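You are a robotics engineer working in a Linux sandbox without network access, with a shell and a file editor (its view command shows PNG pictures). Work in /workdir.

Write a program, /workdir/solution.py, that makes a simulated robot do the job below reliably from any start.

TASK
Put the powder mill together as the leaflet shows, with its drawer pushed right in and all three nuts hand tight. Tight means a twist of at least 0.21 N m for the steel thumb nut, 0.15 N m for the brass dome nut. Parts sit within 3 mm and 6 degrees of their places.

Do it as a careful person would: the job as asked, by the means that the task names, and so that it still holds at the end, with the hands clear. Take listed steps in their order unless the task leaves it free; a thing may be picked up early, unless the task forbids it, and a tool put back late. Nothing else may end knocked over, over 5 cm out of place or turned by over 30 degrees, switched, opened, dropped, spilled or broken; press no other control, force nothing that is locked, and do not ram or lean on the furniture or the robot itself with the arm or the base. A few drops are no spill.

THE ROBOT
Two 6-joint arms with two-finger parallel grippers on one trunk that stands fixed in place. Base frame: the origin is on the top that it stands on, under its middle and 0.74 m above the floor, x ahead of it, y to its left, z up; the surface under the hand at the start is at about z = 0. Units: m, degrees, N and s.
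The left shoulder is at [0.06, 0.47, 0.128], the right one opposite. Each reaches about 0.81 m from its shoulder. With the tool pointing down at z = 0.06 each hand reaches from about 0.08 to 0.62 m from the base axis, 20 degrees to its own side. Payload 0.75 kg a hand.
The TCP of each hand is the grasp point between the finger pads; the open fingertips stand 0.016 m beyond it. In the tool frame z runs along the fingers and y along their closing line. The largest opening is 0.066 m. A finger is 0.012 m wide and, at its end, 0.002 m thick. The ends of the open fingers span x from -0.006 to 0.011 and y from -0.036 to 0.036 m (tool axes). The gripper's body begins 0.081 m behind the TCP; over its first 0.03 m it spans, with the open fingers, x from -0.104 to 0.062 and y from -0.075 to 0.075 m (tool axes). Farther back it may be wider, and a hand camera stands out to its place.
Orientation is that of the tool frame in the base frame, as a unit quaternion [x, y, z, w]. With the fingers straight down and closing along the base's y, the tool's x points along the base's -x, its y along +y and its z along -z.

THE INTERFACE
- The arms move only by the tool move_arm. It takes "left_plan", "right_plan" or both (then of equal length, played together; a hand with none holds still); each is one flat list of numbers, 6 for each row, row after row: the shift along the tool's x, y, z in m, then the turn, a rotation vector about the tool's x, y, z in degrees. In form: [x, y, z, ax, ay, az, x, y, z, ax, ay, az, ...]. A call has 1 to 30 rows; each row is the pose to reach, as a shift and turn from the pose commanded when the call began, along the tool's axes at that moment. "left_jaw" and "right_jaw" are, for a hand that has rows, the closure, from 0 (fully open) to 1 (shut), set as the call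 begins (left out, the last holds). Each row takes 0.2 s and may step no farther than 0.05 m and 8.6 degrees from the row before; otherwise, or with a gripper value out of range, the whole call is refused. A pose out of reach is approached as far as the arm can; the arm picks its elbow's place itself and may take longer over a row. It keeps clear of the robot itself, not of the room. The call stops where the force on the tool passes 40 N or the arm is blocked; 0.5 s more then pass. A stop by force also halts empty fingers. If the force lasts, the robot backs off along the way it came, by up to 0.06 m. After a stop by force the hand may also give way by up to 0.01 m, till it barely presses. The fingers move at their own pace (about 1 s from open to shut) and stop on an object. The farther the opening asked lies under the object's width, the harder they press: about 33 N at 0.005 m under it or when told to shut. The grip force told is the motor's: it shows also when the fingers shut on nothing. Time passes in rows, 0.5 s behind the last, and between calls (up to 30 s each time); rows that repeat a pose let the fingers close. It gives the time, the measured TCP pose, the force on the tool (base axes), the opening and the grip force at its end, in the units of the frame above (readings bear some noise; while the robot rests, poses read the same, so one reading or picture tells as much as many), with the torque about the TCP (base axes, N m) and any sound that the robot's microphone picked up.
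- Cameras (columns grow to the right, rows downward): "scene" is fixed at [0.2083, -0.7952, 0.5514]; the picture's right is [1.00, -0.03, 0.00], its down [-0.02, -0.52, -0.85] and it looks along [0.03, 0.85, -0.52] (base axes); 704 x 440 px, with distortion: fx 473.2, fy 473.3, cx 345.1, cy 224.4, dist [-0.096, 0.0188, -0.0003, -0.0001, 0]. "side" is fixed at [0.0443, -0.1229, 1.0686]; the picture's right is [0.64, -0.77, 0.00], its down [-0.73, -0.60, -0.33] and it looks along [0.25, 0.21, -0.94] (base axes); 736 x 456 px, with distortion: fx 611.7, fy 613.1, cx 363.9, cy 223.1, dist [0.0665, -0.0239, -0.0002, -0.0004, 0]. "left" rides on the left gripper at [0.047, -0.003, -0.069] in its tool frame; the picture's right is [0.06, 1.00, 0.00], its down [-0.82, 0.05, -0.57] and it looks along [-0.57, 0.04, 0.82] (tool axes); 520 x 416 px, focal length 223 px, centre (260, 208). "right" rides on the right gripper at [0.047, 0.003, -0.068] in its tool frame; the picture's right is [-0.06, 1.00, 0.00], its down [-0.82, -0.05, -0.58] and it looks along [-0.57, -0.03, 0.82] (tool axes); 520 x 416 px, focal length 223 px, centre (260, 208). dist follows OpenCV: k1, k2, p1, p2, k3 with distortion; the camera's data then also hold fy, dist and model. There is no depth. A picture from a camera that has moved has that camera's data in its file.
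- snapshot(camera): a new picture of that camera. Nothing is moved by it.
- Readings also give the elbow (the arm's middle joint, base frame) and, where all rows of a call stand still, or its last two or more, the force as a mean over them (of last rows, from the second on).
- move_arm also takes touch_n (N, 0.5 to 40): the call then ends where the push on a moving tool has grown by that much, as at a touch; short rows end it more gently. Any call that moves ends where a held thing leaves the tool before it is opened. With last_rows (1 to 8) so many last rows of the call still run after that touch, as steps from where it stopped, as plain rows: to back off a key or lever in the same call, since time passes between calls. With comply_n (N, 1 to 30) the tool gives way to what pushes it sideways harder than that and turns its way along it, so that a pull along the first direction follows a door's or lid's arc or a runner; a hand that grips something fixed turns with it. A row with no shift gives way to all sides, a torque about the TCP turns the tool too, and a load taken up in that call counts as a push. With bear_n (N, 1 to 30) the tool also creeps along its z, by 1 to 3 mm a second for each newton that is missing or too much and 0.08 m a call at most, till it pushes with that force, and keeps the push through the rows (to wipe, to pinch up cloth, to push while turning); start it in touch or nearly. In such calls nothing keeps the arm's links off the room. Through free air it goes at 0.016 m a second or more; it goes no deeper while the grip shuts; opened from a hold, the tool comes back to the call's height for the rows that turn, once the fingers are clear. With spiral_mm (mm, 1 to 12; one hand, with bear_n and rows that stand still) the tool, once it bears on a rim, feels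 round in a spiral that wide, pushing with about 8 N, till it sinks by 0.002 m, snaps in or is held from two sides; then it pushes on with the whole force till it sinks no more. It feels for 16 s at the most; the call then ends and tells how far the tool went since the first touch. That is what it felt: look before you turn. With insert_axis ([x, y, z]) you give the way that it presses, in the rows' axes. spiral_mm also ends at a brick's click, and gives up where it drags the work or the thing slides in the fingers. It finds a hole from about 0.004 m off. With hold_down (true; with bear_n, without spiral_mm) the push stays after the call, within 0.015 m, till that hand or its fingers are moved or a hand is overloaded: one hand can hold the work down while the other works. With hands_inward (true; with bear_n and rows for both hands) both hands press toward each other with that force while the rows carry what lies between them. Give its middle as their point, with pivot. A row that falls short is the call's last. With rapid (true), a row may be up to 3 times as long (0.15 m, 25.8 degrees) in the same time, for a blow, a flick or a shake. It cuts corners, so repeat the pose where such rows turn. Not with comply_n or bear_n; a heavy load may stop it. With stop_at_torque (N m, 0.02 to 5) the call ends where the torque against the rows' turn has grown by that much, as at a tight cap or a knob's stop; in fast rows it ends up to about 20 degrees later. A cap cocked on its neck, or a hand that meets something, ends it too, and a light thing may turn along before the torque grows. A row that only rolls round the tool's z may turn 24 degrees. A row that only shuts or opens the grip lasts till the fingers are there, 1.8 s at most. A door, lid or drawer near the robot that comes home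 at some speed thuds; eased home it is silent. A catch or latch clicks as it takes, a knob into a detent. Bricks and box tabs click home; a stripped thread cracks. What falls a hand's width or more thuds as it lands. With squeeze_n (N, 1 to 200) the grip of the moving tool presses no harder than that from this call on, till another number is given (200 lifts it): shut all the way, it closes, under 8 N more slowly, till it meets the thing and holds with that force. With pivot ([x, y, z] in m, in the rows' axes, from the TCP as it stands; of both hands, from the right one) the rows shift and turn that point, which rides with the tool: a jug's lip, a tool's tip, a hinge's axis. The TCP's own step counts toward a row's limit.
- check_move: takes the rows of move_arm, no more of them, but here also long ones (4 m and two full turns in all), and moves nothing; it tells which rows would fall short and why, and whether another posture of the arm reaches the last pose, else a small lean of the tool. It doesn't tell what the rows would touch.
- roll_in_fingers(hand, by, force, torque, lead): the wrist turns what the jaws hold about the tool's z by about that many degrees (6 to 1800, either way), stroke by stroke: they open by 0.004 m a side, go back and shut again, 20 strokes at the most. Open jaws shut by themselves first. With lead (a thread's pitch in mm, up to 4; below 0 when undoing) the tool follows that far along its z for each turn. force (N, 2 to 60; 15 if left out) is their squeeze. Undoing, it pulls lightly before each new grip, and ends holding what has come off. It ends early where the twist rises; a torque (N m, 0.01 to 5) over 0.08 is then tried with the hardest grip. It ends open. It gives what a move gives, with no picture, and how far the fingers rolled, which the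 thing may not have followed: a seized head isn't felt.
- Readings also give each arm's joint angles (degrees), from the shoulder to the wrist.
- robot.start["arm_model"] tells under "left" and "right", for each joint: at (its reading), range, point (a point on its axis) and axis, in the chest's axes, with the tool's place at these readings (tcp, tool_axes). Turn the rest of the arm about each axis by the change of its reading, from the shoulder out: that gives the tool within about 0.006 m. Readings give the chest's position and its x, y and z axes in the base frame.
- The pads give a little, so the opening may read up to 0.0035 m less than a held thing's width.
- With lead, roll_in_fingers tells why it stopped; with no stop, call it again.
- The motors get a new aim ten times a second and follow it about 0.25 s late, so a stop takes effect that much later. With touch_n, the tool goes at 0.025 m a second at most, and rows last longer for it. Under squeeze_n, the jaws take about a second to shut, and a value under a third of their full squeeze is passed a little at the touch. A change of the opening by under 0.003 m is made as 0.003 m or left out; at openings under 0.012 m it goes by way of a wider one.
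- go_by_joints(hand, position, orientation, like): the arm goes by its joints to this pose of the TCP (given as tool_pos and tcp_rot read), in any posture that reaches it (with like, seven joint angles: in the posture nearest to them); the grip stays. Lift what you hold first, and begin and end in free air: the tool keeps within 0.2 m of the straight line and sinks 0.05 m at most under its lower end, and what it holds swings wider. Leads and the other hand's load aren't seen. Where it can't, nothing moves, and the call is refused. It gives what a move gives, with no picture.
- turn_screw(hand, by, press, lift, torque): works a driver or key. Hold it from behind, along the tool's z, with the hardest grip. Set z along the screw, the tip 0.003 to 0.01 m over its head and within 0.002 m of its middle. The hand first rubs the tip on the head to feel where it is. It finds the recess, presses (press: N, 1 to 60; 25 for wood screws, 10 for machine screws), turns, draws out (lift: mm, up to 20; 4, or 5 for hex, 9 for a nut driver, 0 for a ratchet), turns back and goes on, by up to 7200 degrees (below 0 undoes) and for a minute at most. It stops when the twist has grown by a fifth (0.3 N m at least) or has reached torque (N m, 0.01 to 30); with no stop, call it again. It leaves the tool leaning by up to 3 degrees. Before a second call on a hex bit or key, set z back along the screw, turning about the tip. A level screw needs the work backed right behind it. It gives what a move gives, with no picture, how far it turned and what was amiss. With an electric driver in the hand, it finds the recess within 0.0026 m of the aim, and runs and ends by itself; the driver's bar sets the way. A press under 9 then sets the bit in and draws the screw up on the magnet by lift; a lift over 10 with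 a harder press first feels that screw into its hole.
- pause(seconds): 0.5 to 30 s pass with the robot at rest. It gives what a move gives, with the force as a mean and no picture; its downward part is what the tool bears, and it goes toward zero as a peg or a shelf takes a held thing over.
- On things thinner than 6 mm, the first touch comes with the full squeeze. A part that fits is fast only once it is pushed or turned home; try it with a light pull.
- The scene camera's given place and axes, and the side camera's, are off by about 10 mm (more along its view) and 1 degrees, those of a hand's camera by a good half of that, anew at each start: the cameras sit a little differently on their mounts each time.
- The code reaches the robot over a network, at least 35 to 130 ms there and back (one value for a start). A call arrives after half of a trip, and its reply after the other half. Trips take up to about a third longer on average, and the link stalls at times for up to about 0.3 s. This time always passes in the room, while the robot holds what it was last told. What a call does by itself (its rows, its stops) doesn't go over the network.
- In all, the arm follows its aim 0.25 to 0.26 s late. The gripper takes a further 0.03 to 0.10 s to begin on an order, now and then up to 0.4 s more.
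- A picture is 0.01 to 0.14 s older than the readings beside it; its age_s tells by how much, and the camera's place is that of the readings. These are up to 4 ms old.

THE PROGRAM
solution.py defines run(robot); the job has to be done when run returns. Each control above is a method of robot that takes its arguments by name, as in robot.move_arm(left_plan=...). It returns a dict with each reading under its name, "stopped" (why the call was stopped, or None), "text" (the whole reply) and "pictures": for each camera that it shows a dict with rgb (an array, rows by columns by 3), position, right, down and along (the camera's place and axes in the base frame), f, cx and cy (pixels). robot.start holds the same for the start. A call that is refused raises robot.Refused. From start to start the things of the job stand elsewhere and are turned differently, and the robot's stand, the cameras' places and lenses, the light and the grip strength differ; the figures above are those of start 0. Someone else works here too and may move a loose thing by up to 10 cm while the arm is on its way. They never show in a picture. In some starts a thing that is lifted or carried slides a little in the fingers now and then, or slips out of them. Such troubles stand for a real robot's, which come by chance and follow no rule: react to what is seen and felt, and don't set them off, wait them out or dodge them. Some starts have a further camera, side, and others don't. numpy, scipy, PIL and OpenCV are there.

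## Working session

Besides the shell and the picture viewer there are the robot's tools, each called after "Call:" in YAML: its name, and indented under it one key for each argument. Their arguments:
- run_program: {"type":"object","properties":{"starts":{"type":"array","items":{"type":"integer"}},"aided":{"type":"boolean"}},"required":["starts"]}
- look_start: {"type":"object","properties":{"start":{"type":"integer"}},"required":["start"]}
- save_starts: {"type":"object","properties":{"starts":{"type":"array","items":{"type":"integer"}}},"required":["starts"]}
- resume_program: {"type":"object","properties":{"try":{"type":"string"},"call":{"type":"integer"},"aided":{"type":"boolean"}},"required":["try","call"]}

Start 0 reads:
t: 0.0
left_tool_pos: [0.3105, 0.1721, 0.2838]
left_tcp_rot: [0.0, 1.0, 0.005, -0.003]
left_force: [0.1, -0.3, 0.2]
left_moment: [-0.01, -0.01, 0.01]
left_gripper_width: 0.0661
left_gripper_force: 0.1
left_joint angles: [50.0, 7.7, 0.0, 69.5, 0.0, 103.5, 49.9]
left_elbow: [0.1241, 0.3941, 0.4171]
right_tool_pos: [0.28, -0.0767, 0.2826]
right_tcp_rot: [0.0, 1.0, -0.007, -0.004]
right_force: [0.9, 1.4, 1.3]
right_moment: [0.0, -0.02, 0.03]
right_gripper_width: 0.0661
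right_gripper_force: 0.1
right_joint angles: [60.8, 22.9, 0.0, 47.5, 0.0, 110.6, 60.7]
right_elbow: [0.144, -0.3201, 0.3813]
chest position: [-0.0001, -0.0001, 0.128]
chest axes: [[1.0, 0.0, 0.0], [0.0, 1.0, 0.0], [0.0, 0.0, 1.0]]
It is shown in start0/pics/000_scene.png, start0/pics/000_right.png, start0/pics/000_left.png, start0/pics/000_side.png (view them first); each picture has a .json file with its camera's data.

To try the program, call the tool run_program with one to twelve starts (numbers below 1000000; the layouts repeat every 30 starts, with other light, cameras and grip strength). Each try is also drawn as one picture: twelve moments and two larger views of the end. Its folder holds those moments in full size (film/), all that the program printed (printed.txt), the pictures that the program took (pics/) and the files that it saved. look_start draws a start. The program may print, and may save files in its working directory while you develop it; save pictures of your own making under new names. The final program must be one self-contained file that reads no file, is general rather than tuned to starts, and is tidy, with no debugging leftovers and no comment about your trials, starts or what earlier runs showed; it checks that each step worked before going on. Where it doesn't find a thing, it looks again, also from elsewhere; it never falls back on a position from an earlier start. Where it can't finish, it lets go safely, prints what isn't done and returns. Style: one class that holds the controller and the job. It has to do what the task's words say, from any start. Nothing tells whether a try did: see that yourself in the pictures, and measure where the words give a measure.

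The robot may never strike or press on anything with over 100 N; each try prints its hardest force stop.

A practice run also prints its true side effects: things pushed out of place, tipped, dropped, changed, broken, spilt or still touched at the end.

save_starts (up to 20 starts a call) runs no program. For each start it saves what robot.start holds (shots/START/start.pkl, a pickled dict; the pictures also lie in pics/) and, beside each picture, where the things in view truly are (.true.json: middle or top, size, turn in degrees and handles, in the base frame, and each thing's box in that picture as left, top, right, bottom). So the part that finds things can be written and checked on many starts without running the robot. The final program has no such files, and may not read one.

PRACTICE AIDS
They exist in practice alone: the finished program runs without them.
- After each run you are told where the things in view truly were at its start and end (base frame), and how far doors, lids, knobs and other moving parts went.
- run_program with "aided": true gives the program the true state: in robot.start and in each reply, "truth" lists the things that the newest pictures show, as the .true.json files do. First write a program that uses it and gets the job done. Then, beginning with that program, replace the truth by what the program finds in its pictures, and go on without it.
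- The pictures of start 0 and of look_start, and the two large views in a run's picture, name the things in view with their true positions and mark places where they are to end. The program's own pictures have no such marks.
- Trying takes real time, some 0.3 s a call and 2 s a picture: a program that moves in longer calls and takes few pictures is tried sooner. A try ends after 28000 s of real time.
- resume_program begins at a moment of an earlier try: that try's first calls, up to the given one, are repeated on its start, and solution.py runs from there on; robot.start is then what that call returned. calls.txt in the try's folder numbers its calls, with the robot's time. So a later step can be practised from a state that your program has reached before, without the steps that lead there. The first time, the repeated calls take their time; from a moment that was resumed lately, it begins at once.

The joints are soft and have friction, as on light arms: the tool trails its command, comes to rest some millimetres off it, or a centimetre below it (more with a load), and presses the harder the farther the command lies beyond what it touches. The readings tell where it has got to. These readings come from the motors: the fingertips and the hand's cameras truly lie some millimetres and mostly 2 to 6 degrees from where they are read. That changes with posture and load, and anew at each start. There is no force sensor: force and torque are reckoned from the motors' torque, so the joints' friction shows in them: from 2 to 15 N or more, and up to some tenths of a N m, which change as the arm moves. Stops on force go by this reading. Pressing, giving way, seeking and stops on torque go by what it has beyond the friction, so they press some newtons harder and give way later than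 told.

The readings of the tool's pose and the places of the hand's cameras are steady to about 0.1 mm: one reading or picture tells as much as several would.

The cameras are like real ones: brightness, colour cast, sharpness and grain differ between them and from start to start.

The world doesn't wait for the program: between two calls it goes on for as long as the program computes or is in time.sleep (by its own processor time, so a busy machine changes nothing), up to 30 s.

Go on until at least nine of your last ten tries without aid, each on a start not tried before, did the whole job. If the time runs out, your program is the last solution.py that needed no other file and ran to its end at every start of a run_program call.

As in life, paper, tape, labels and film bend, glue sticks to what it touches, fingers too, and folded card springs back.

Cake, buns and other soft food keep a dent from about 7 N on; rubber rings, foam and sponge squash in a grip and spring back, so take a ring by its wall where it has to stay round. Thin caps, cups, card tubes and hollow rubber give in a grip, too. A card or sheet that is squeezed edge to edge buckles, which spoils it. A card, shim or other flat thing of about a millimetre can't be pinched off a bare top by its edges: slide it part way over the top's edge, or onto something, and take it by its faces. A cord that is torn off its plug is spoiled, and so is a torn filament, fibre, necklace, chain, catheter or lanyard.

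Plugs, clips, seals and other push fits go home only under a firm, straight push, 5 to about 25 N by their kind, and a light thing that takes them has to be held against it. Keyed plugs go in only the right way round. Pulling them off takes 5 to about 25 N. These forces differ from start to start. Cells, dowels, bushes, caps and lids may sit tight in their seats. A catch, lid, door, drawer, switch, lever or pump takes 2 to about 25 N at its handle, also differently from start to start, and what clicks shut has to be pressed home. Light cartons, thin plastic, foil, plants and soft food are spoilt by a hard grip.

```bash
cd /workdir; ls -laR . | head -50; for f in start0/pics/*.json; do echo $f; cat $f; echo; done; nproc; free -g; python3 -c "import sys, numpy, scipy, cv2; print(sys.version, numpy.__version__, scipy.__version__, cv2.__version__)"; pip list 2>/dev/null
```

```text
.:
total 16
drwxr-xr-x  4 agent agent 4096 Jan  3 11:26 .
drwxr-xr-x 22 root  root  4096 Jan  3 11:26 ..
drwxr-xr-x  2 agent agent 4096 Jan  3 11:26 pics
drwxr-xr-x  3 agent agent 4096 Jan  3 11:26 start0

./pics:
total 8
drwxr-xr-x 2 agent agent 4096 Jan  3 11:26 .
drwxr-xr-x 4 agent agent 4096 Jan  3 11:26 ..

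./start0:
total 12
drwxr-xr-x 3 agent agent 4096 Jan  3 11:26 .
drwxr-xr-x 4 agent agent 4096 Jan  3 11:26 ..
drwxr-xr-x 2 agent agent 4096 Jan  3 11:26 pics

./start0/pics:
total 1728
drwxr-xr-x 2 agent agent   4096 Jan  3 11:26 .
drwxr-xr-x 3 agent agent   4096 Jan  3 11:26 ..
-rw-r--r-- 1 agent agent    196 Jan  1  1970 000_left.json
-rw-r--r-- 1 agent agent 353012 Jan  1  1970 000_left.png
-rw-r--r-- 1 agent agent    200 Jan  1  1970 000_right.json
-rw-r--r-- 1 agent agent 327328 Jan  1  1970 000_right.png
-rw-r--r-- 1 agent agent    278 Jan  1  1970 000_scene.json
-rw-r--r-- 1 agent agent 513793 Jan  1  1970 000_scene.png
-rw-r--r-- 1 agent agent    275 Jan  1  1970 000_side.json
-rw-r--r-- 1 agent agent 541618 Jan  1  1970 000_side.png
start0/pics/000_left.json
{"position": [0.2633, 0.169, 0.3526], "right": [-0.0597, 0.9981, 0.0107], "down": [0.8218, 0.043, 0.5682], "along": [0.5666, 0.0427, -0.8229], "f": 222.9, "cx": 260.0, "cy": 208.0, "age_s": 0.027}
start0/pics/000_right.json
{"position": [0.2344, -0.0735, 0.3505], "right": [0.0593, 0.9981, -0.0159], "down": [0.8222, -0.0399, 0.5677], "along": [0.566, -0.0468, -0.8231], "f": 222.9, "cx": 260.0, "cy": 208.0, "age_s": 0.029}
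start0/pics/000_scene.json
{"position": [0.2083, -0.7952, 0.5514], "right": [0.9994, -0.0343, 0.0], "down": [-0.0179, -0.5218, -0.8529], "along": [0.0293, 0.8524, -0.5221], "f": 473.2, "cx": 345.1, "cy": 224.4, "fy": 473.3, "dist": [-0.096, 0.0188, -0.0003, -0.0001, 0], "model": "radial", "age_s": 0.041}
start0/pics/000_side.json
{"position": [0.0443, -0.1229, 1.0686], "right": [0.6383, -0.7698, 0.0], "down": [-0.7266, -0.6026, -0.33], "along": [0.254, 0.2106, -0.944], "f": 611.7, "cx": 363.9, "cy": 223.1, "fy": 613.1, "dist": [0.0665, -0.0239, -0.0002, -0.0004, 0], "model": "radial", "age_s": 0.024}
2
               total        used        free      shared  buff/cache   available
Mem:               3           0           3           0           0           3
Swap:              0           0           0
3.13.15 (main, Aug  5 2026, 12:25:43) [GCC 15.3.0] 2.3.5 1.16.1 4.12.0
```

View /workdir/start0/pics/000_scene.png

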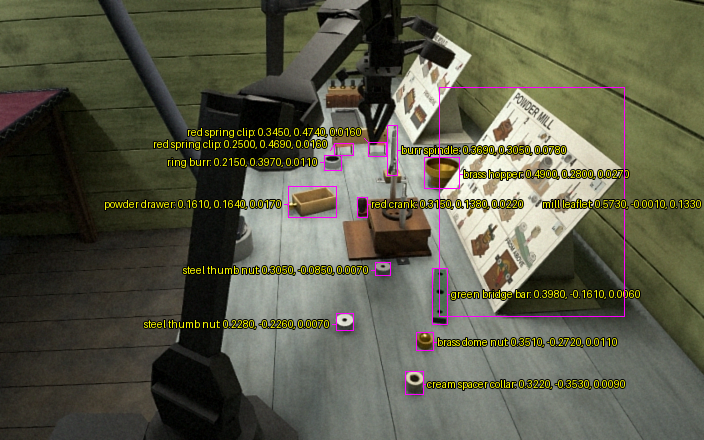

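View /workdir/start0/pics/000_right.png

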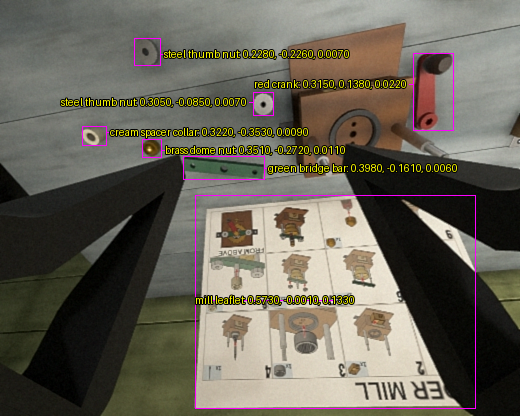

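View /workdir/start0/pics/000_left.png

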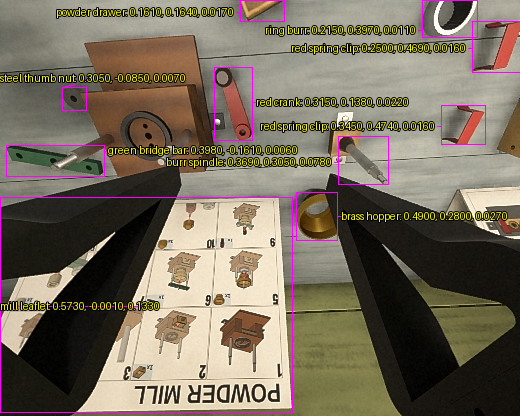

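View /workdir/start0/pics/000_side.png

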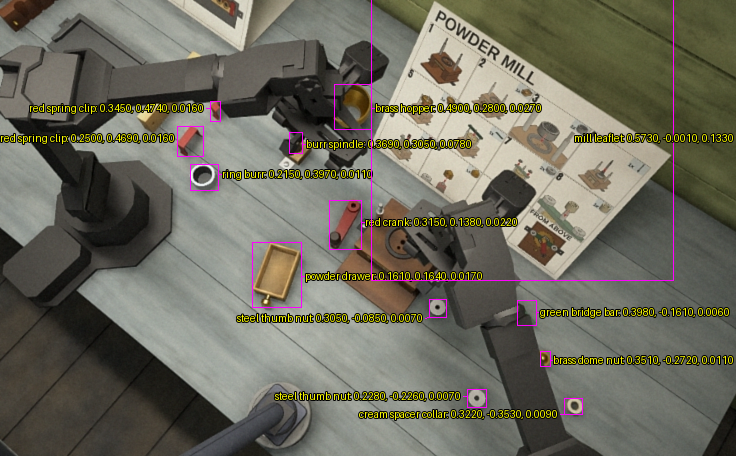

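Call:
save_starts:
  starts: [0,1,2,3,4,5,6,7,8,9,10,11,12,13,14,15,16,17,18,19]

```text
shots/0: start.pkl, pics/000_scene.true.json, pics/000_right.true.json, pics/000_left.true.json, pics/000_side.true.json
shots/1: start.pkl, pics/000_scene.true.json, pics/000_right.true.json, pics/000_left.true.json, pics/000_side.true.json
shots/2: start.pkl, pics/000_scene.true.json, pics/000_right.true.json, pics/000_left.true.json, pics/000_side.true.json
shots/3: start.pkl, pics/000_scene.true.json, pics/000_right.true.json, pics/000_left.true.json, pics/000_side.true.json
shots/4: start.pkl, pics/000_scene.true.json, pics/000_right.true.json, pics/000_left.true.json, pics/000_side.true.json
shots/5: start.pkl, pics/000_scene.true.json, pics/000_right.true.json, pics/000_left.true.json, pics/000_side.true.json
shots/6: start.pkl, pics/000_scene.true.json, pics/000_right.true.json, pics/000_left.true.json, pics/000_side.true.json
shots/7: start.pkl, pics/000_scene.true.json, pics/000_right.true.json, pics/000_left.true.json, pics/000_side.true.json
shots/8: start.pkl, pics/000_scene.true.json, pics/000_right.true.json, pics/000_left.true.json, pics/000_side.true.json
shots/9: start.pkl, pics/000_scene.true.json, pics/000_right.true.json, pics/000_left.true.json, pics/000_side.true.json
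shots/10: start.pkl, pics/000_scene.true.json, pics/000_right.true.json, pics/000_left.true.json, pics/000_side.true.json
shots/11: start.pkl, pics/000_scene.true.json, pics/000_right.true.json, pics/000_left.true.json, pics/000_side.true.json
shots/12: start.pkl, pics/000_scene.true.json, pics/000_right.true.json, pics/000_left.true.json, pics/000_side.true.json
shots/13: start.pkl, pics/000_scene.true.json, pics/000_right.true.json, pics/000_left.true.json, pics/000_side.true.json
shots/14: start.pkl, pics/000_scene.true.json, pics/000_right.true.json, pics/000_left.true.json, pics/000_side.true.json
shots/15: start.pkl, pics/000_scene.true.json, pics/000_right.true.json, pics/000_left.true.json, pics/000_side.true.json
shots/16: start.pkl, pics/000_scene.true.json, pics/000_right.true.json, pics/000_left.true.json, pics/000_side.true.json
shots/17: start.pkl, pics/000_scene.true.json, pics/000_right.true.json, pics/000_left.true.json, pics/000_side.true.json
shots/18: start.pkl, pics/000_scene.true.json, pics/000_right.true.json, pics/000_left.true.json, pics/000_side.true.json
shots/19: start.pkl, pics/000_scene.true.json, pics/000_right.true.json, pics/000_left.true.json, pics/000_side.true.json
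```

Call:
save_starts:
  starts: [20,21,22,23,24,25,26,27,28,29]

```text
shots/20: start.pkl, pics/000_scene.true.json, pics/000_right.true.json, pics/000_left.true.json, pics/000_side.true.json
shots/21: start.pkl, pics/000_scene.true.json, pics/000_right.true.json, pics/000_left.true.json, pics/000_side.true.json
shots/22: start.pkl, pics/000_scene.true.json, pics/000_right.true.json, pics/000_left.true.json, pics/000_side.true.json
shots/23: start.pkl, pics/000_scene.true.json, pics/000_right.true.json, pics/000_left.true.json, pics/000_side.true.json
shots/24: start.pkl, pics/000_scene.true.json, pics/000_right.true.json, pics/000_left.true.json, pics/000_side.true.json
shots/25: start.pkl, pics/000_scene.true.json, pics/000_right.true.json, pics/000_left.true.json, pics/000_side.true.json
shots/26: start.pkl, pics/000_scene.true.json, pics/000_right.true.json, pics/000_left.true.json, pics/000_side.true.json
shots/27: start.pkl, pics/000_scene.true.json, pics/000_right.true.json, pics/000_left.true.json, pics/000_side.true.json
shots/28: start.pkl, pics/000_scene.true.json, pics/000_right.true.json, pics/000_left.true.json, pics/000_side.true.json
shots/29: start.pkl, pics/000_scene.true.json, pics/000_right.true.json, pics/000_left.true.json, pics/000_side.true.json
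```

```bash
cd /workdir; ls shots/0 shots/0/pics; cat shots/0/pics/000_scene.true.json; echo; python3 -c "
import pickle
s=pickle.load(open('shots/0/start.pkl','rb'))
for k,v in s.items():
    if k=='pictures':
        for c,p in v.items(): print(c,{a:(b.shape if hasattr(b,'shape') and b.ndim>1 else b) for a,b in p.items()})
    else: print(k,repr(v))
"
```

```text
shots/0:
pics
start.pkl

shots/0/pics:
000_left.json
000_left.png
000_left.true.json
000_right.json
000_right.png
000_right.true.json
000_scene.json
000_scene.png
000_scene.true.json
000_side.json
000_side.png
000_side.true.json
{"time_s": 0.0, "things": [{"name": "powder drawer", "centre": [0.161, 0.164, 0.017], "size": [0.056, 0.107, 0.033], "yaw": -67.0, "tilt": 0, "foot_top_z": [0.0, 0.033], "box": [288, 186, 336, 217]}, {"name": "ring burr", "centre": [0.215, 0.397, 0.011], "size": [0.046, 0.046, 0.022], "yaw": -87.0, "tilt": 0, "foot_top_z": [0.0, 0.022], "box": [324, 155, 341, 170]}, {"name": "burr spindle", "centre": [0.369, 0.305, 0.078], "size": [0.024, 0.024, 0.141], "yaw": -87.0, "tilt": 0, "foot_top_z": [0.008, 0.149], "box": [387, 125, 397, 175]}, {"name": "brass hopper", "centre": [0.49, 0.28, 0.027], "size": [0.086, 0.086, 0.054], "yaw": 84.0, "tilt": 0, "foot_top_z": [0.0, 0.054], "box": [424, 157, 459, 188]}, {"name": "green bridge bar", "centre": [0.398, -0.161, 0.006], "size": [0.134, 0.022, 0.012], "yaw": -102.0, "tilt": 0, "foot_top_z": [0.0, 0.012], "box": [432, 268, 447, 324]}, {"name": "cream spacer collar", "centre": [0.322, -0.353, 0.009], "size": [0.024, 0.023, 0.018], "yaw": -107.0, "tilt": 0, "foot_top_z": [0.0, 0.018], "box": [405, 371, 423, 394]}, {"name": "red crank", "centre": [0.315, 0.138, 0.022], "size": [0.096, 0.024, 0.044], "yaw": -165.0, "tilt": 0, "foot_top_z": [0.0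, 0.044], "box": [357, 197, 367, 217]}, {"name": "steel thumb nut", "centre": [0.305, -0.085, 0.007], "size": [0.028, 0.028, 0.014], "yaw": 132.0, "tilt": 0, "foot_top_z": [0.0, 0.014], "box": [375, 262, 390, 275]}, {"name": "steel thumb nut", "centre": [0.228, -0.226, 0.007], "size": [0.028, 0.028, 0.014], "yaw": -22.0, "tilt": 0, "foot_top_z": [0.0, 0.014], "box": [336, 313, 353, 330]}, {"name": "brass dome nut", "centre": [0.351, -0.272, 0.011], "size": [0.025, 0.025, 0.022], "yaw": 101.0, "tilt": 0, "foot_top_z": [0.0, 0.022], "box": [416, 332, 433, 350]}, {"name": "mill leaflet", "centre": [0.573, -0.001, 0.133], "size": [0.42, 0.193, 0.265], "yaw": -89.0, "tilt": 0, "foot_top_z": [0.0, 0.265], "box": [439, 87, 624, 316]}, {"name": "red spring clip", "centre": [0.25, 0.469, 0.016], "size": [0.016, 0.052, 0.032], "yaw": -80.0, "tilt": 0, "foot_top_z": [0.0, 0.033], "box": [334, 143, 353, 155]}, {"name": "red spring clip", "centre": [0.345, 0.474, 0.016], "size": [0.016, 0.052, 0.032], "yaw": -92.0, "tilt": 0, "foot_top_z": [0.0, 0.033], "box": [368, 142, 386, 156]}]}
stopped None
text 't: 0.0\nleft_tool_pos: [0.3105, 0.1721, 0.2838]\nleft_tcp_rot: [0.0, 1.0, 0.005, -0.003]\nleft_force: [0.1, -0.3, 0.2]\nleft_moment: [-0.01, -0.01, 0.01]\nleft_gripper_width: 0.0661\nleft_gripper_force: 0.1\nleft_joint angles: [50.0, 7.7, 0.0, 69.5, 0.0, 103.5, 49.9]\nleft_elbow: [0.1241, 0.3941, 0.4171]\nright_tool_pos: [0.28, -0.0767, 0.2826]\nright_tcp_rot: [0.0, 1.0, -0.007, -0.004]\nright_force: [0.9, 1.4, 1.3]\nright_moment: [0.0, -0.02, 0.03]\nright_gripper_width: 0.0661\nright_gripper_force: 0.1\nright_joint angles: [60.8, 22.9, 0.0, 47.5, 0.0, 110.6, 60.7]\nright_elbow: [0.144, -0.3201, 0.3813]\nchest position: [-0.0001, -0.0001, 0.128]\nchest axes: [[1.0, 0.0, 0.0], [0.0, 1.0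, 0.0], [0.0, 0.0, 1.0]]'
t 0.0
left_tool_pos [0.3105, 0.1721, 0.2838]
left_tcp_rot [0.0, 1.0, 0.005, -0.003]
left_force [0.1, -0.3, 0.2]
left_moment [-0.01, -0.01, 0.01]
left_gripper_width 0.0661
left_gripper_force 0.1
left_joint angles [50.0, 7.7, 0.0, 69.5, 0.0, 103.5, 49.9]
left_elbow [0.1241, 0.3941, 0.4171]
right_tool_pos [0.28, -0.0767, 0.2826]
right_tcp_rot [0.0, 1.0, -0.007, -0.004]
right_force [0.9, 1.4, 1.3]
right_moment [0.0, -0.02, 0.03]
right_gripper_width 0.0661
right_gripper_force 0.1
right_joint angles [60.8, 22.9, 0.0, 47.5, 0.0, 110.6, 60.7]
right_elbow [0.144, -0.3201, 0.3813]
chest position [-0.0001, -0.0001, 0.128]
chest axes [[1.0, 0.0, 0.0], [0.0, 1.0, 0.0], [0.0, 0.0, 1.0]]
scene {'position': array([ 0.2083, -0.7952,  0.5514]), 'right': array([ 0.9994, -0.0343,  0.    ]), 'down': array([-0.0179, -0.5218, -0.8529]), 'along': array([ 0.0293,  0.8524, -0.5221]), 'f': 473.2, 'cx': 345.1, 'cy': 224.4, 'fy': 473.3, 'dist': array([-0.096 ,  0.0188, -0.0003, -0.0001,  0.    ]), 'model': 'radial', 'age_s': 0.041, 'rgb': (440, 704, 3)}
right {'position': array([ 0.2344, -0.0735,  0.3505]), 'right': array([ 0.0593,  0.9981, -0.0159]), 'down': array([ 0.8222, -0.0399,  0.5677]), 'along': array([ 0.566 , -0.0468, -0.8231]), 'f': 222.9, 'cx': 260.0, 'cy': 208.0, 'age_s': 0.029, 'rgb': (416, 520, 3)}
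left {'position': array([0.2633, 0.169 , 0.3526]), 'right': array([-0.0597,  0.9981,  0.0107]), 'down': array([0.8218, 0.043 , 0.5682]), 'along': array([ 0.5666,  0.0427, -0.8229]), 'f': 222.9, 'cx': 260.0, 'cy': 208.0, 'age_s': 0.027, 'rgb': (416, 520, 3)}
side {'position': array([ 0.0443, -0.1229,  1.0686]), 'right': array([ 0.6383, -0.7698,  0.    ]), 'down': array([-0.7266, -0.6026, -0.33  ]), 'along': array([ 0.254 ,  0.2106, -0.944 ]), 'f': 611.7, 'cx': 363.9, 'cy': 223.1, 'fy': 613.1, 'dist': array([ 0.0665, -0.0239, -0.0002, -0.0004,  0.    ]), 'model': 'radial', 'age_s': 0.024, 'rgb': (456, 736, 3)}
arm_model {'left': {'at': [49.98, 7.75, 0.0, 69.5, -0.05, 103.55, 49.93], 'range': [[-175.0, 175.0], [-104.0, 70.0], [0.0, 0.0], [2.0, 178.0], [-175.0, 175.0], [-105.0, 126.0], [-175.0, 175.0]], 'point': [[0.06, 0.47, -0.048], [0.06, 0.47, 0.0], [0.06, 0.47, 0.0], [0.124, 0.3938, 0.2893], [0.2494, 0.2444, 0.3334], [0.3121, 0.1698, 0.3555], [0.3113, 0.1709, 0.2508]], 'axis': [[0.0, 0.0, -1.0], [0.7658, 0.6431, 0.0], [0.0, 0.0, 0.0], [0.7658, 0.6431, 0.0], [-0.6272, 0.7469, -0.2207], [0.7657, 0.6432, 0.0008], [0.0083, -0.0111, 0.9999]], 'slides': [False, False, False, False, False, False, False], 'tcp': [0.3105, 0.172, 0.1558], 'tool_axes': [[-1.0, -0.0002, 0.0075], [-0.0001, 0.9999, 0.0111], [-0.0075, 0.0111, -0.9999]]}, 'right': {'at': [60.79, 22.87, 0.0, 47.48, 0.04, 110.62, 60.75], 'range': [[-175.0, 175.0], [-104.0, 70.0], [0.0, 0.0], [2.0, 178.0], [-175.0, 175.0], [-105.0, 126.0], [-175.0, 175.0]], 'point': [[0.06, -0.47, -0.048], [0.06, -0.47, 0.0], [0.06, -0.47, 0.0], [0.1437, -0.3204, 0.2533], [0.2356, -0.156, 0.3206], [0.2816, -0.0738, 0.3542], [0.2806, -0.0753, 0.2495]], 'axis': [[0.0, 0.0, 1.0], [-0.8728, 0.4881, 0.0], [0.0, 0.0, 0.0], [-0.8728, 0.4881, 0.0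], [0.4596, 0.822, 0.3363], [-0.8729, 0.4878, 0.0007], [-0.0089, -0.0144, -0.9999]], 'slides': [False, False, False, False, False, False, False], 'tcp': [0.2799, -0.0766, 0.1545], 'tool_axes': [[-1.0, -0.0001, 0.0081], [-0.0002, 0.9999, -0.0144], [-0.0081, -0.0144, -0.9999]]}}
```

```bash
cd /workdir; mkdir -p tmp; python3 -c "
import json,glob,os
for s in range(30):
    th={}
    for f in sorted(glob.glob(f'shots/{s}/pics/*.true.json')):
        for t in json.load(open(f))['things']:
            th[(t['name'],tuple(t['centre']))]=t
    print('---',s, [os.path.basename(f) for f in glob.glob(f'shots/{s}/pics/*.png')])
    for k in sorted(th):
        t=th[k]; print('  ',t['name'],t['centre'],t['size'],t['yaw'],t['tilt'],t['foot_top_z'], {a:b for a,b in t.items() if a not in ('name','centre','size','yaw','tilt','foot_top_z','box')} or '')
" > tmp/all.txt; head -130 tmp/all.txt
python3 -c "
from PIL import Image
for cam in ['scene','side']:
  for g in range(0,30,6):
    ims=[Image.open(f'shots/{s}/pics/000_{cam}.png') for s in range(g,g+6)]
    w=max(i.width for i in ims);h=max(i.height for i in ims)
    M=Image.new('RGB',(w*2,h*3))
    for k,i in enumerate(ims): M.paste(i,((k%2)*w,(k//2)*h))
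    M.save(f'tmp/m_{cam}_{g}.png')
"
```

```text
--- 0 ['000_scene.png', '000_left.png', '000_right.png', '000_side.png']
   brass dome nut [0.351, -0.272, 0.011] [0.025, 0.025, 0.022] 101.0 0 [0.0, 0.022] 
   brass hopper [0.49, 0.28, 0.027] [0.086, 0.086, 0.054] 84.0 0 [0.0, 0.054] 
   burr spindle [0.369, 0.305, 0.078] [0.024, 0.024, 0.141] -87.0 0 [0.008, 0.149] 
   cream spacer collar [0.322, -0.353, 0.009] [0.024, 0.023, 0.018] -107.0 0 [0.0, 0.018] 
   green bridge bar [0.398, -0.161, 0.006] [0.134, 0.022, 0.012] -102.0 0 [0.0, 0.012] 
   mill leaflet [0.573, -0.001, 0.133] [0.42, 0.193, 0.265] -89.0 0 [0.0, 0.265] 
   powder drawer [0.161, 0.164, 0.017] [0.056, 0.107, 0.033] -67.0 0 [0.0, 0.033] 
   red crank [0.315, 0.138, 0.022] [0.096, 0.024, 0.044] -165.0 0 [0.0, 0.044] 
   red spring clip [0.25, 0.469, 0.016] [0.016, 0.052, 0.032] -80.0 0 [0.0, 0.033] 
   red spring clip [0.345, 0.474, 0.016] [0.016, 0.052, 0.032] -92.0 0 [0.0, 0.033] 
   ring burr [0.215, 0.397, 0.011] [0.046, 0.046, 0.022] -87.0 0 [0.0, 0.022] 
   steel thumb nut [0.228, -0.226, 0.007] [0.028, 0.028, 0.014] -22.0 0 [0.0, 0.014] 
   steel thumb nut [0.305, -0.085, 0.007] [0.028, 0.028, 0.014] 132.0 0 [0.0, 0.014] 
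--- 1 ['000_scene.png', '000_left.png', '000_right.png', '000_side.png']
   brass dome nut [0.472, -0.151, 0.011] [0.025, 0.025, 0.022] -82.0 0 [0.0, 0.022] 
   brass hopper [0.403, 0.132, 0.027] [0.086, 0.086, 0.054] -104.0 0 [0.0, 0.054] 
   burr spindle [0.391, 0.265, 0.078] [0.024, 0.024, 0.141] -94.0 0 [0.008, 0.149] 
   cream spacer collar [0.439, -0.301, 0.009] [0.024, 0.023, 0.018] -155.0 0 [0.0, 0.018] 
   green bridge bar [0.408, -0.153, 0.006] [0.134, 0.022, 0.012] 67.0 0 [0.0, 0.012] 
   mill leaflet [0.61, -0.105, 0.133] [0.42, 0.193, 0.265] -94.0 0 [0.0, 0.265] 
   powder drawer [0.23, 0.203, 0.017] [0.056, 0.107, 0.033] -166.0 0 [0.0, 0.033] 
   red crank [0.157, 0.042, 0.022] [0.096, 0.024, 0.044] -139.0 0 [0.0, 0.044] 
   red spring clip [0.293, 0.442, 0.016] [0.016, 0.052, 0.032] -87.0 0 [0.0, 0.033] 
   red spring clip [0.388, 0.436, 0.016] [0.016, 0.052, 0.032] -99.0 0 [0.0, 0.033] 
   ring burr [0.147, 0.329, 0.011] [0.046, 0.046, 0.022] -178.0 0 [0.0, 0.022] 
   steel thumb nut [0.164, -0.071, 0.007] [0.028, 0.028, 0.014] 82.0 0 [0.0, 0.014] 
   steel thumb nut [0.248, -0.172, 0.007] [0.028, 0.028, 0.014] -59.0 0 [0.0, 0.014] 
--- 2 ['000_scene.png', '000_left.png', '000_right.png', '000_side.png']
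   brass dome nut [0.4, -0.298, 0.011] [0.025, 0.025, 0.022] 16.0 0 [0.0, 0.022] 
   brass hopper [0.44, 0.283, 0.027] [0.086, 0.086, 0.054] -1.0 0 [0.0, 0.054] 
   burr spindle [0.346, 0.176, 0.078] [0.024, 0.024, 0.141] -86.0 0 [0.008, 0.149] 
   cream spacer collar [0.15, -0.13, 0.009] [0.024, 0.023, 0.018] -96.0 0 [0.0, 0.018] 
   dark mould half [0.245, 0.781, 0.023] [0.17, 0.029, 0.046] 0.0 0 [0.0, 0.046] 
   green bridge bar [0.207, -0.223, 0.006] [0.134, 0.022, 0.012] -48.0 0 [0.0, 0.012] 
   mill leaflet [0.603, -0.105, 0.133] [0.42, 0.193, 0.265] -87.0 0 [0.0, 0.265] 
   mould leaflet [0.511, 0.625, 0.133] [0.42, 0.193, 0.265] -86.0 0 [0.0, 0.265] 
   pale mould half [0.273, 0.432, 0.023] [0.17, 0.02, 0.046] 9.0 0 [0.0, 0.046] 
   powder drawer [0.134, -0.027, 0.017] [0.056, 0.107, 0.033] -61.0 0 [0.0, 0.033] 
   red crank [0.415, -0.107, 0.022] [0.096, 0.024, 0.044] -105.0 0 [0.0, 0.044] 
   red spring clip [0.224, 0.338, 0.016] [0.016, 0.052, 0.032] -79.0 0 [0.0, 0.033] 
   red spring clip [0.318, 0.345, 0.016] [0.016, 0.052, 0.032] -91.0 0 [0.0, 0.033] 
   ring burr [0.322, 0.042, 0.011] [0.046, 0.046, 0.022] -147.0 0 [0.0, 0.022] 
   steel thumb nut [0.287, -0.193, 0.007] [0.028, 0.028, 0.014] 0.0 0 [0.0, 0.014] 
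   steel thumb nut [0.323, -0.239, 0.007] [0.028, 0.028, 0.014] 173.0 0 [0.0, 0.014] 
--- 3 ['000_scene.png', '000_left.png', '000_right.png', '000_side.png']
   brass dome nut [0.119, -0.195, 0.011] [0.025, 0.025, 0.022] 35.0 0 [0.0, 0.022] 
   brass hopper [0.391, 0.17, 0.027] [0.086, 0.086, 0.054] 1.0 0 [0.0, 0.054] 
   burr spindle [0.387, 0.267, 0.078] [0.024, 0.024, 0.141] -103.0 0 [0.008, 0.149] 
   cream spacer collar [0.134, -0.062, 0.009] [0.024, 0.023, 0.018] -133.0 0 [0.0, 0.018] 
   green bridge bar [0.108, -0.282, 0.006] [0.134, 0.022, 0.012] -171.0 0 [0.0, 0.012] 
   mill leaflet [0.559, -0.055, 0.133] [0.42, 0.193, 0.265] -103.0 0 [0.0, 0.265] 
   powder drawer [0.261, 0.203, 0.017] [0.056, 0.107, 0.033] 86.0 0 [0.0, 0.033] 
   red crank [0.304, -0.135, 0.022] [0.096, 0.024, 0.044] 88.0 0 [0.0, 0.044] 
   red spring clip [0.318, 0.457, 0.016] [0.016, 0.052, 0.032] -96.0 0 [0.0, 0.033] 
   ring burr [0.134, 0.069, 0.011] [0.046, 0.046, 0.022] 157.0 0 [0.0, 0.022] 
   steel thumb nut [0.207, -0.112, 0.007] [0.028, 0.028, 0.014] 10.0 0 [0.0, 0.014] 
   steel thumb nut [0.242, -0.207, 0.007] [0.028, 0.028, 0.014] -23.0 0 [0.0, 0.014] 
--- 4 ['000_scene.png', '000_left.png', '000_right.png', '000_side.png']
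   brass dome nut [0.35, -0.184, 0.011] [0.025, 0.025, 0.022] -71.0 0 [0.0, 0.022] 
   brass hopper [0.393, 0.131, 0.027] [0.086, 0.086, 0.054] 73.0 0 [0.0, 0.054] 
   burr spindle [0.391, 0.262, 0.078] [0.024, 0.024, 0.141] -95.0 0 [0.008, 0.149] 
   cream spacer collar [0.447, -0.114, 0.009] [0.024, 0.023, 0.018] 175.0 0 [0.0, 0.018] 
   green bridge bar [0.153, -0.18, 0.006] [0.134, 0.022, 0.012] 99.0 0 [0.0, 0.012] 
   mill leaflet [0.614, -0.01, 0.133] [0.42, 0.193, 0.265] -95.0 0 [0.0, 0.265] 
   powder drawer [0.207, 0.162, 0.017] [0.056, 0.107, 0.033] 30.0 0 [0.0, 0.033] 
   red crank [0.255, -0.206, 0.022] [0.096, 0.024, 0.044] 80.0 0 [0.0, 0.044] 
   red spring clip [0.297, 0.442, 0.016] [0.016, 0.052, 0.032] -88.0 0 [0.0, 0.033] 
   red spring clip [0.392, 0.433, 0.016] [0.016, 0.052, 0.032] -100.0 0 [0.0, 0.033] 
   ring burr [0.438, 0.362, 0.011] [0.046, 0.046, 0.022] -87.0 0 [0.0, 0.022] 
   steel thumb nut [0.201, -0.002, 0.007] [0.028, 0.028, 0.014] 141.0 0 [0.0, 0.014] 
   steel thumb nut [0.364, -0.128, 0.007] [0.028, 0.028, 0.014] 104.0 0 [0.0, 0.014] 
--- 5 ['000_scene.png', '000_left.png', '000_right.png', '000_side.png']
   brass dome nut [0.405, -0.38, 0.011] [0.025, 0.025, 0.022] -109.0 0 [0.0, 0.022] 
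   brass hopper [0.409, -0.019, 0.027] [0.086, 0.086, 0.054] -49.0 0 [0.0, 0.054] 
   burr spindle [0.356, 0.143, 0.078] [0.024, 0.024, 0.141] -83.0 0 [0.008, 0.149] 
   cream spacer collar [0.225, -0.126, 0.009] [0.024, 0.023, 0.018] 116.0 0 [0.0, 0.018] 
   dark mould half [0.226, 0.742, 0.023] [0.17, 0.029, 0.046] 3.0 0 [0.0, 0.046] 
   green bridge bar [0.497, -0.446, 0.006] [0.134, 0.022, 0.012] -99.0 0 [0.0, 0.012] 
   mill leaflet [0.616, -0.124, 0.133] [0.42, 0.193, 0.265] -82.0 0 [0.0, 0.265] 
   mould leaflet [0.5, 0.599, 0.133] [0.42, 0.193, 0.265] -83.0 0 [0.0, 0.265] 
   pale mould half [0.27, 0.394, 0.023] [0.17, 0.02, 0.046] 12.0 0 [0.0, 0.046] 
   powder drawer [0.222, 0.017, 0.017] [0.056, 0.107, 0.033] -168.0 0 [0.0, 0.033] 
   red crank [0.451, -0.286, 0.022] [0.096, 0.024, 0.044] 57.0 0 [0.0, 0.044] 
   red spring clip [0.226, 0.298, 0.016] [0.016, 0.052, 0.032] -76.0 0 [0.0, 0.033] 
   red spring clip [0.32, 0.31, 0.016] [0.016, 0.052, 0.032] -88.0 0 [0.0, 0.033] 
   ring burr [0.368, 0.226, 0.011] [0.046, 0.046, 0.022] 62.0 0 [0.0, 0.022] 
   steel thumb nut [0.235, -0.253, 0.007] [0.028, 0.028, 0.014] 85.0 0 [0.0, 0.014] 
   steel thumb nut [0.294, -0.311, 0.007] [0.028, 0.028, 0.014] -167.0 0 [0.0, 0.014] 
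--- 6 ['000_scene.png', '000_left.png', '000_right.png', '000_side.png']
   brass dome nut [0.341, -0.383, 0.011] [0.025, 0.025, 0.022] 138.0 0 [0.0, 0.022] 
   brass hopper [0.379, 0.06, 0.027] [0.086, 0.086, 0.054] -54.0 0 [0.0, 0.054] 
   burr spindle [0.339, 0.18, 0.078] [0.024, 0.024, 0.141] -89.0 0 [0.008, 0.149] 
   cream spacer collar [0.158, -0.124, 0.009] [0.024, 0.023, 0.018] -73.0 0 [0.0, 0.018] 
   green bridge bar [0.097, -0.258, 0.006] [0.134, 0.022, 0.012] 78.0 0 [0.0, 0.012] 
   mill leaflet [0.583, -0.09, 0.133] [0.42, 0.193, 0.265] -89.0 0 [0.0, 0.265] 
   powder drawer [0.175, 0.016, 0.017] [0.056, 0.107, 0.033] 149.0 0 [0.0, 0.033] 
   red crank [0.344, -0.205, 0.022] [0.096, 0.024, 0.044] 170.0 0 [0.0, 0.044] 
   red spring clip [0.225, 0.348, 0.016] [0.016, 0.052, 0.032] -82.0 0 [0.0, 0.033] 
   red spring clip [0.32, 0.35, 0.016] [0.016, 0.052, 0.032] -94.0 0 [0.0, 0.033] 
   ring burr [0.253, 0.278, 0.011] [0.046, 0.046, 0.022] 131.0 0 [0.0, 0.022] 
   steel thumb nut [0.195, -0.273, 0.007] [0.028, 0.028, 0.014] 152.0 0 [0.0, 0.014] 
   steel thumb nut [0.435, -0.223, 0.007] [0.028, 0.028, 0.014] -156.0 0 [0.0, 0.014] 
--- 7 ['000_scene.png', '000_left.png', '000_right.png', '000_side.png']
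   brass dome nut [0.34, -0.255, 0.011] [0.025, 0.025, 0.022] 96.0 0 [0.0, 0.022] 
   brass hopper [0.429, 0.204, 0.027] [0.086, 0.086, 0.054] 50.0 0 [0.0, 0.054] 
   burr spindle [0.381, 0.307, 0.078] [0.024, 0.024, 0.141] -94.0 0 [0.008, 0.149] 
   cream spacer collar [0.2, 0.013, 0.009] [0.024, 0.023, 0.018] 113.0 0 [0.0, 0.018] 
   green bridge bar [0.235, -0.1, 0.006] [0.134, 0.022, 0.012] -84.0 0 [0.0, 0.012] 
   mill leaflet [0.593, -0.013, 0.133] [0.42, 0.193, 0.265] -94.0 0 [0.0, 0.265] 
   powder drawer [0.291, 0.186, 0.017] [0.056, 0.107, 0.033] -162.0 0 [0.0, 0.033] 
   red crank [0.099, -0.205, 0.022] [0.096, 0.024, 0.044] -22.0 0 [0.0, 0.044] 
   ring burr [0.343, 0.382, 0.011] [0.046, 0.046, 0.022] 89.0 0 [0.0, 0.022] 
   steel thumb nut [0.115, -0.006, 0.007] [0.028, 0.028, 0.014] -37.0 0 [0.0, 0.014] 
   steel thumb nut [0.322, -0.188, 0.007] [0.028, 0.028, 0.014] 30.0 0 [0.0, 0.014] 
--- 8 ['000_scene.png', '000_left.png', '000_right.png', '000_side.png']
   brass dome nut [0.445, -0.332, 0.011] [0.025, 0.025, 0.022] -40.0 0 [0.0, 0.022] 
   brass hopper [0.367, 0.192, 0.027] [0.086, 0.086, 0.054] 94.0 0 [0.0, 0.054] 
   burr spindle [0.335, 0.302, 0.078] [0.024, 0.024, 0.141] -85.0 0 [0.008, 0.149] 
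   cream spacer collar [0.485, -0.251, 0.009] [0.024, 0.023, 0.018] 79.0 0 [0.0, 0.018] 
   green bridge bar [0.183, -0.312, 0.006] [0.134, 0.022, 0.012] 132.0 0 [0.0, 0.012] 
   mill leaflet [0.599, 0.004, 0.133] [0.42, 0.193, 0.265] -83.0 0 [0.0, 0.265] 
   powder drawer [0.212, 0.18, 0.017] [0.056, 0.107, 0.033] 70.0 0 [0.0, 0.033] 
   red crank [0.407, -0.175, 0.022] [0.096, 0.024, 0.044] -98.0 0 [0.0, 0.044] 
   red spring clip [0.211, 0.462, 0.016] [0.016, 0.052, 0.032] -78.0 0 [0.0, 0.033] 
   red spring clip [0.306, 0.47, 0.016] [0.016, 0.052, 0.032] -90.0 0 [0.0, 0.033] 
   ring burr [0.412, 0.403, 0.011] [0.046, 0.046, 0.022] -172.0 0 [0.0, 0.022] 
   steel thumb nut [0.273, -0.167, 0.007] [0.028, 0.028, 0.014] 143.0 0 [0.0, 0.014] 
   steel thumb nut [0.275, -0.066, 0.007] [0.028, 0.028, 0.014] 102.0 0 [0.0, 0.014] 
--- 9 ['000_scene.png', '000_left.png', '000_right.png', '000_side.png']
```

View /workdir/tmp/m_side_0.png

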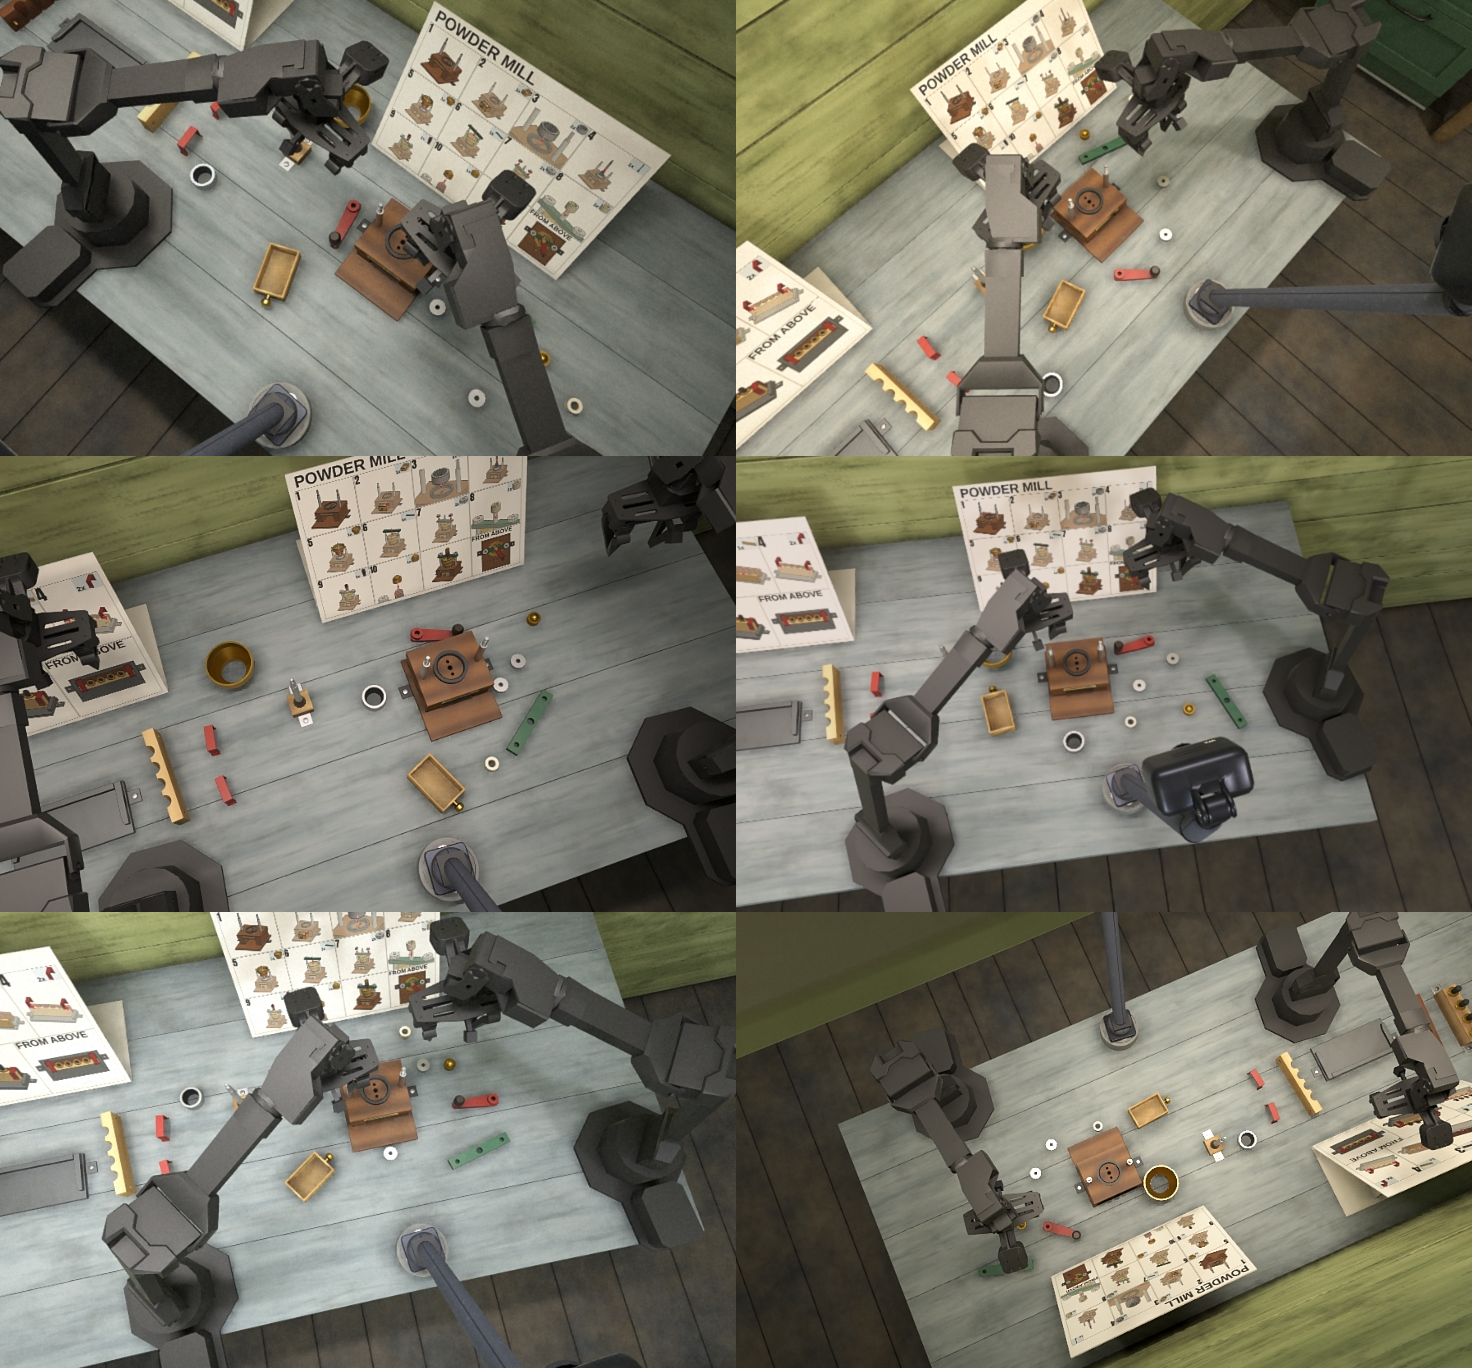

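View /workdir/tmp/m_scene_0.png

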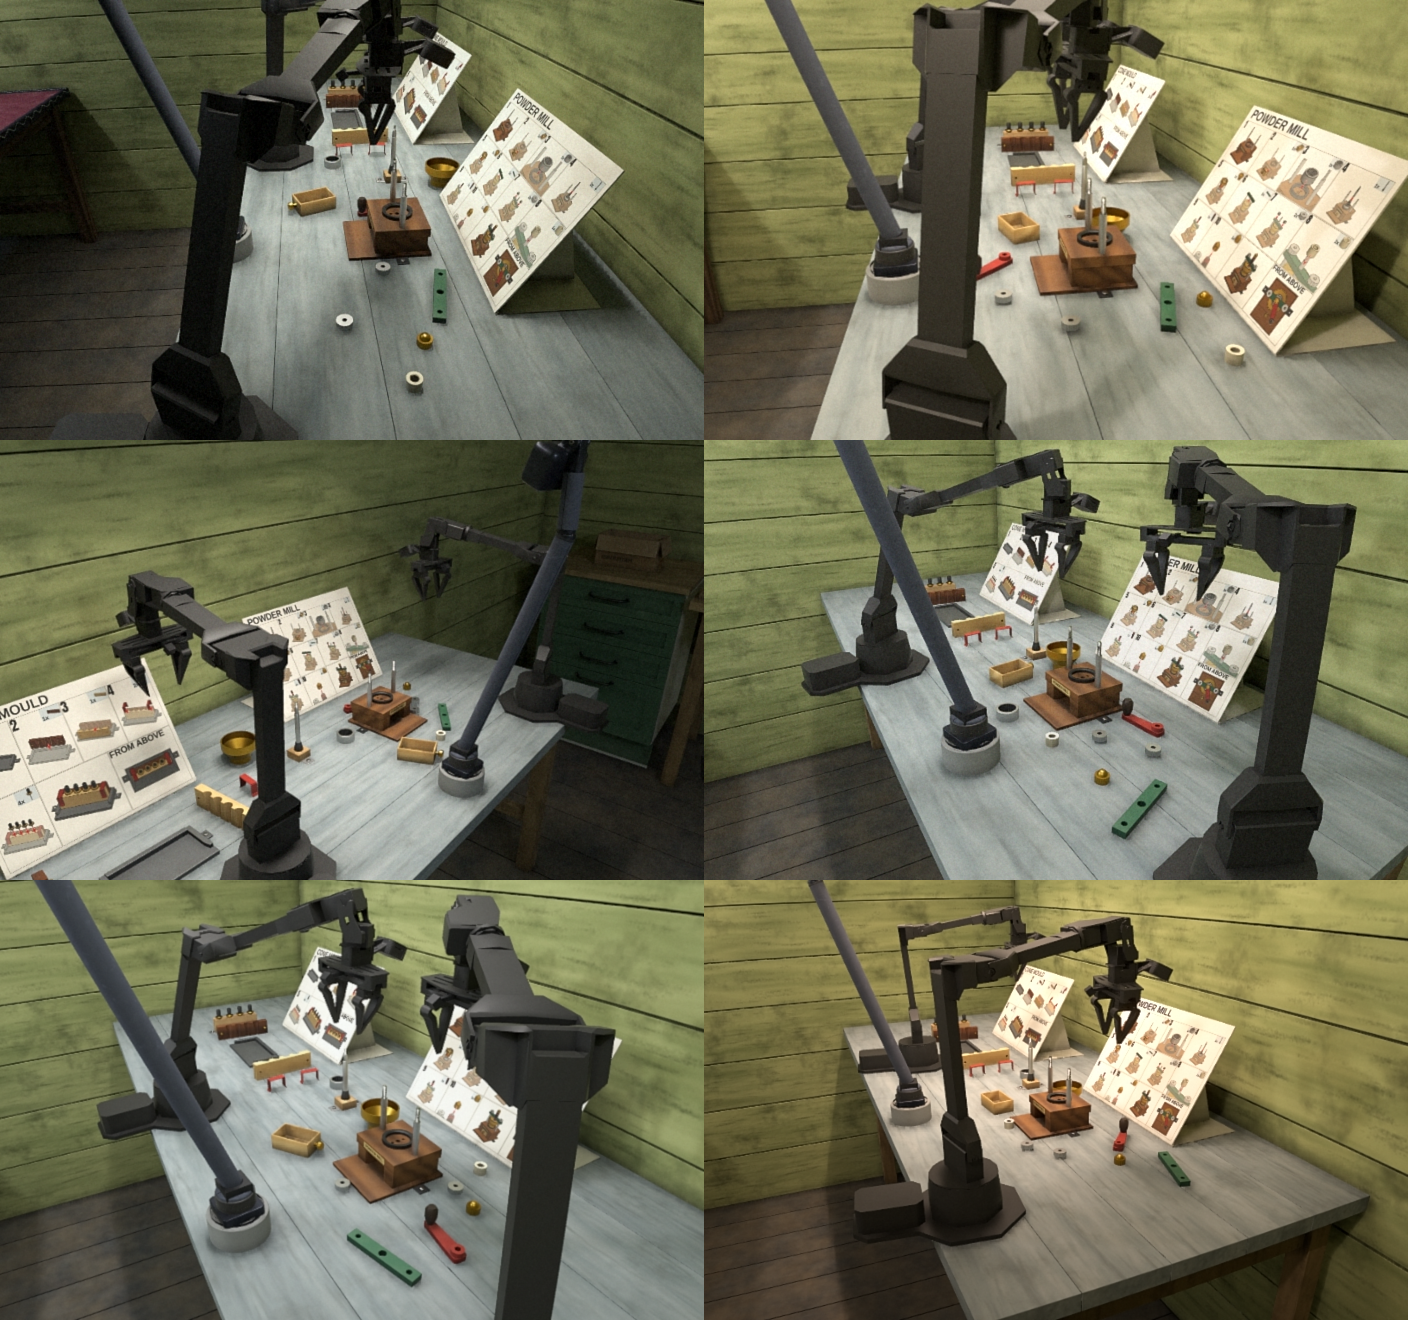

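Call:
look_start:
  start: 2

```text
t: 0.0
left_tool_pos: [0.3965, 0.4707, 0.281]
left_tcp_rot: [0.0, 1.0, 0.0, -0.006]
left_force: [0.2, -0.5, -0.5]
left_moment: [0.03, -0.03, -0.04]
left_gripper_width: 0.0661
left_gripper_force: 0.0
left_joint angles: [-0.1, -3.1, 0.0, 83.5, 0.0, 100.3, -0.2]
left_elbow: [0.1031, 0.4702, 0.431]
right_tool_pos: [0.3826, -0.3714, 0.2842]
right_tcp_rot: [-0.001, 1.0, -0.003, -0.004]
right_force: [-0.7, 0.5, 0.3]
right_moment: [0.01, 0.01, -0.01]
right_gripper_width: 0.0661
right_gripper_force: 0.1
right_joint angles: [17.0, -2.9, 0.0, 82.6, -0.1, 100.9, 17.0]
right_elbow: [0.1019, -0.4572, 0.4309]
chest position: [-0.0001, -0.0, 0.1279]
chest axes: [[1.0, 0.0004, 0.0], [-0.0004, 1.0, 0.0], [0.0, 0.0, 1.0]]
pictures: runs/003_start2/pics/000_scene.png, runs/003_start2/pics/000_right.png, runs/003_start2/pics/000_left.png, runs/003_start2/pics/000_side.png
```

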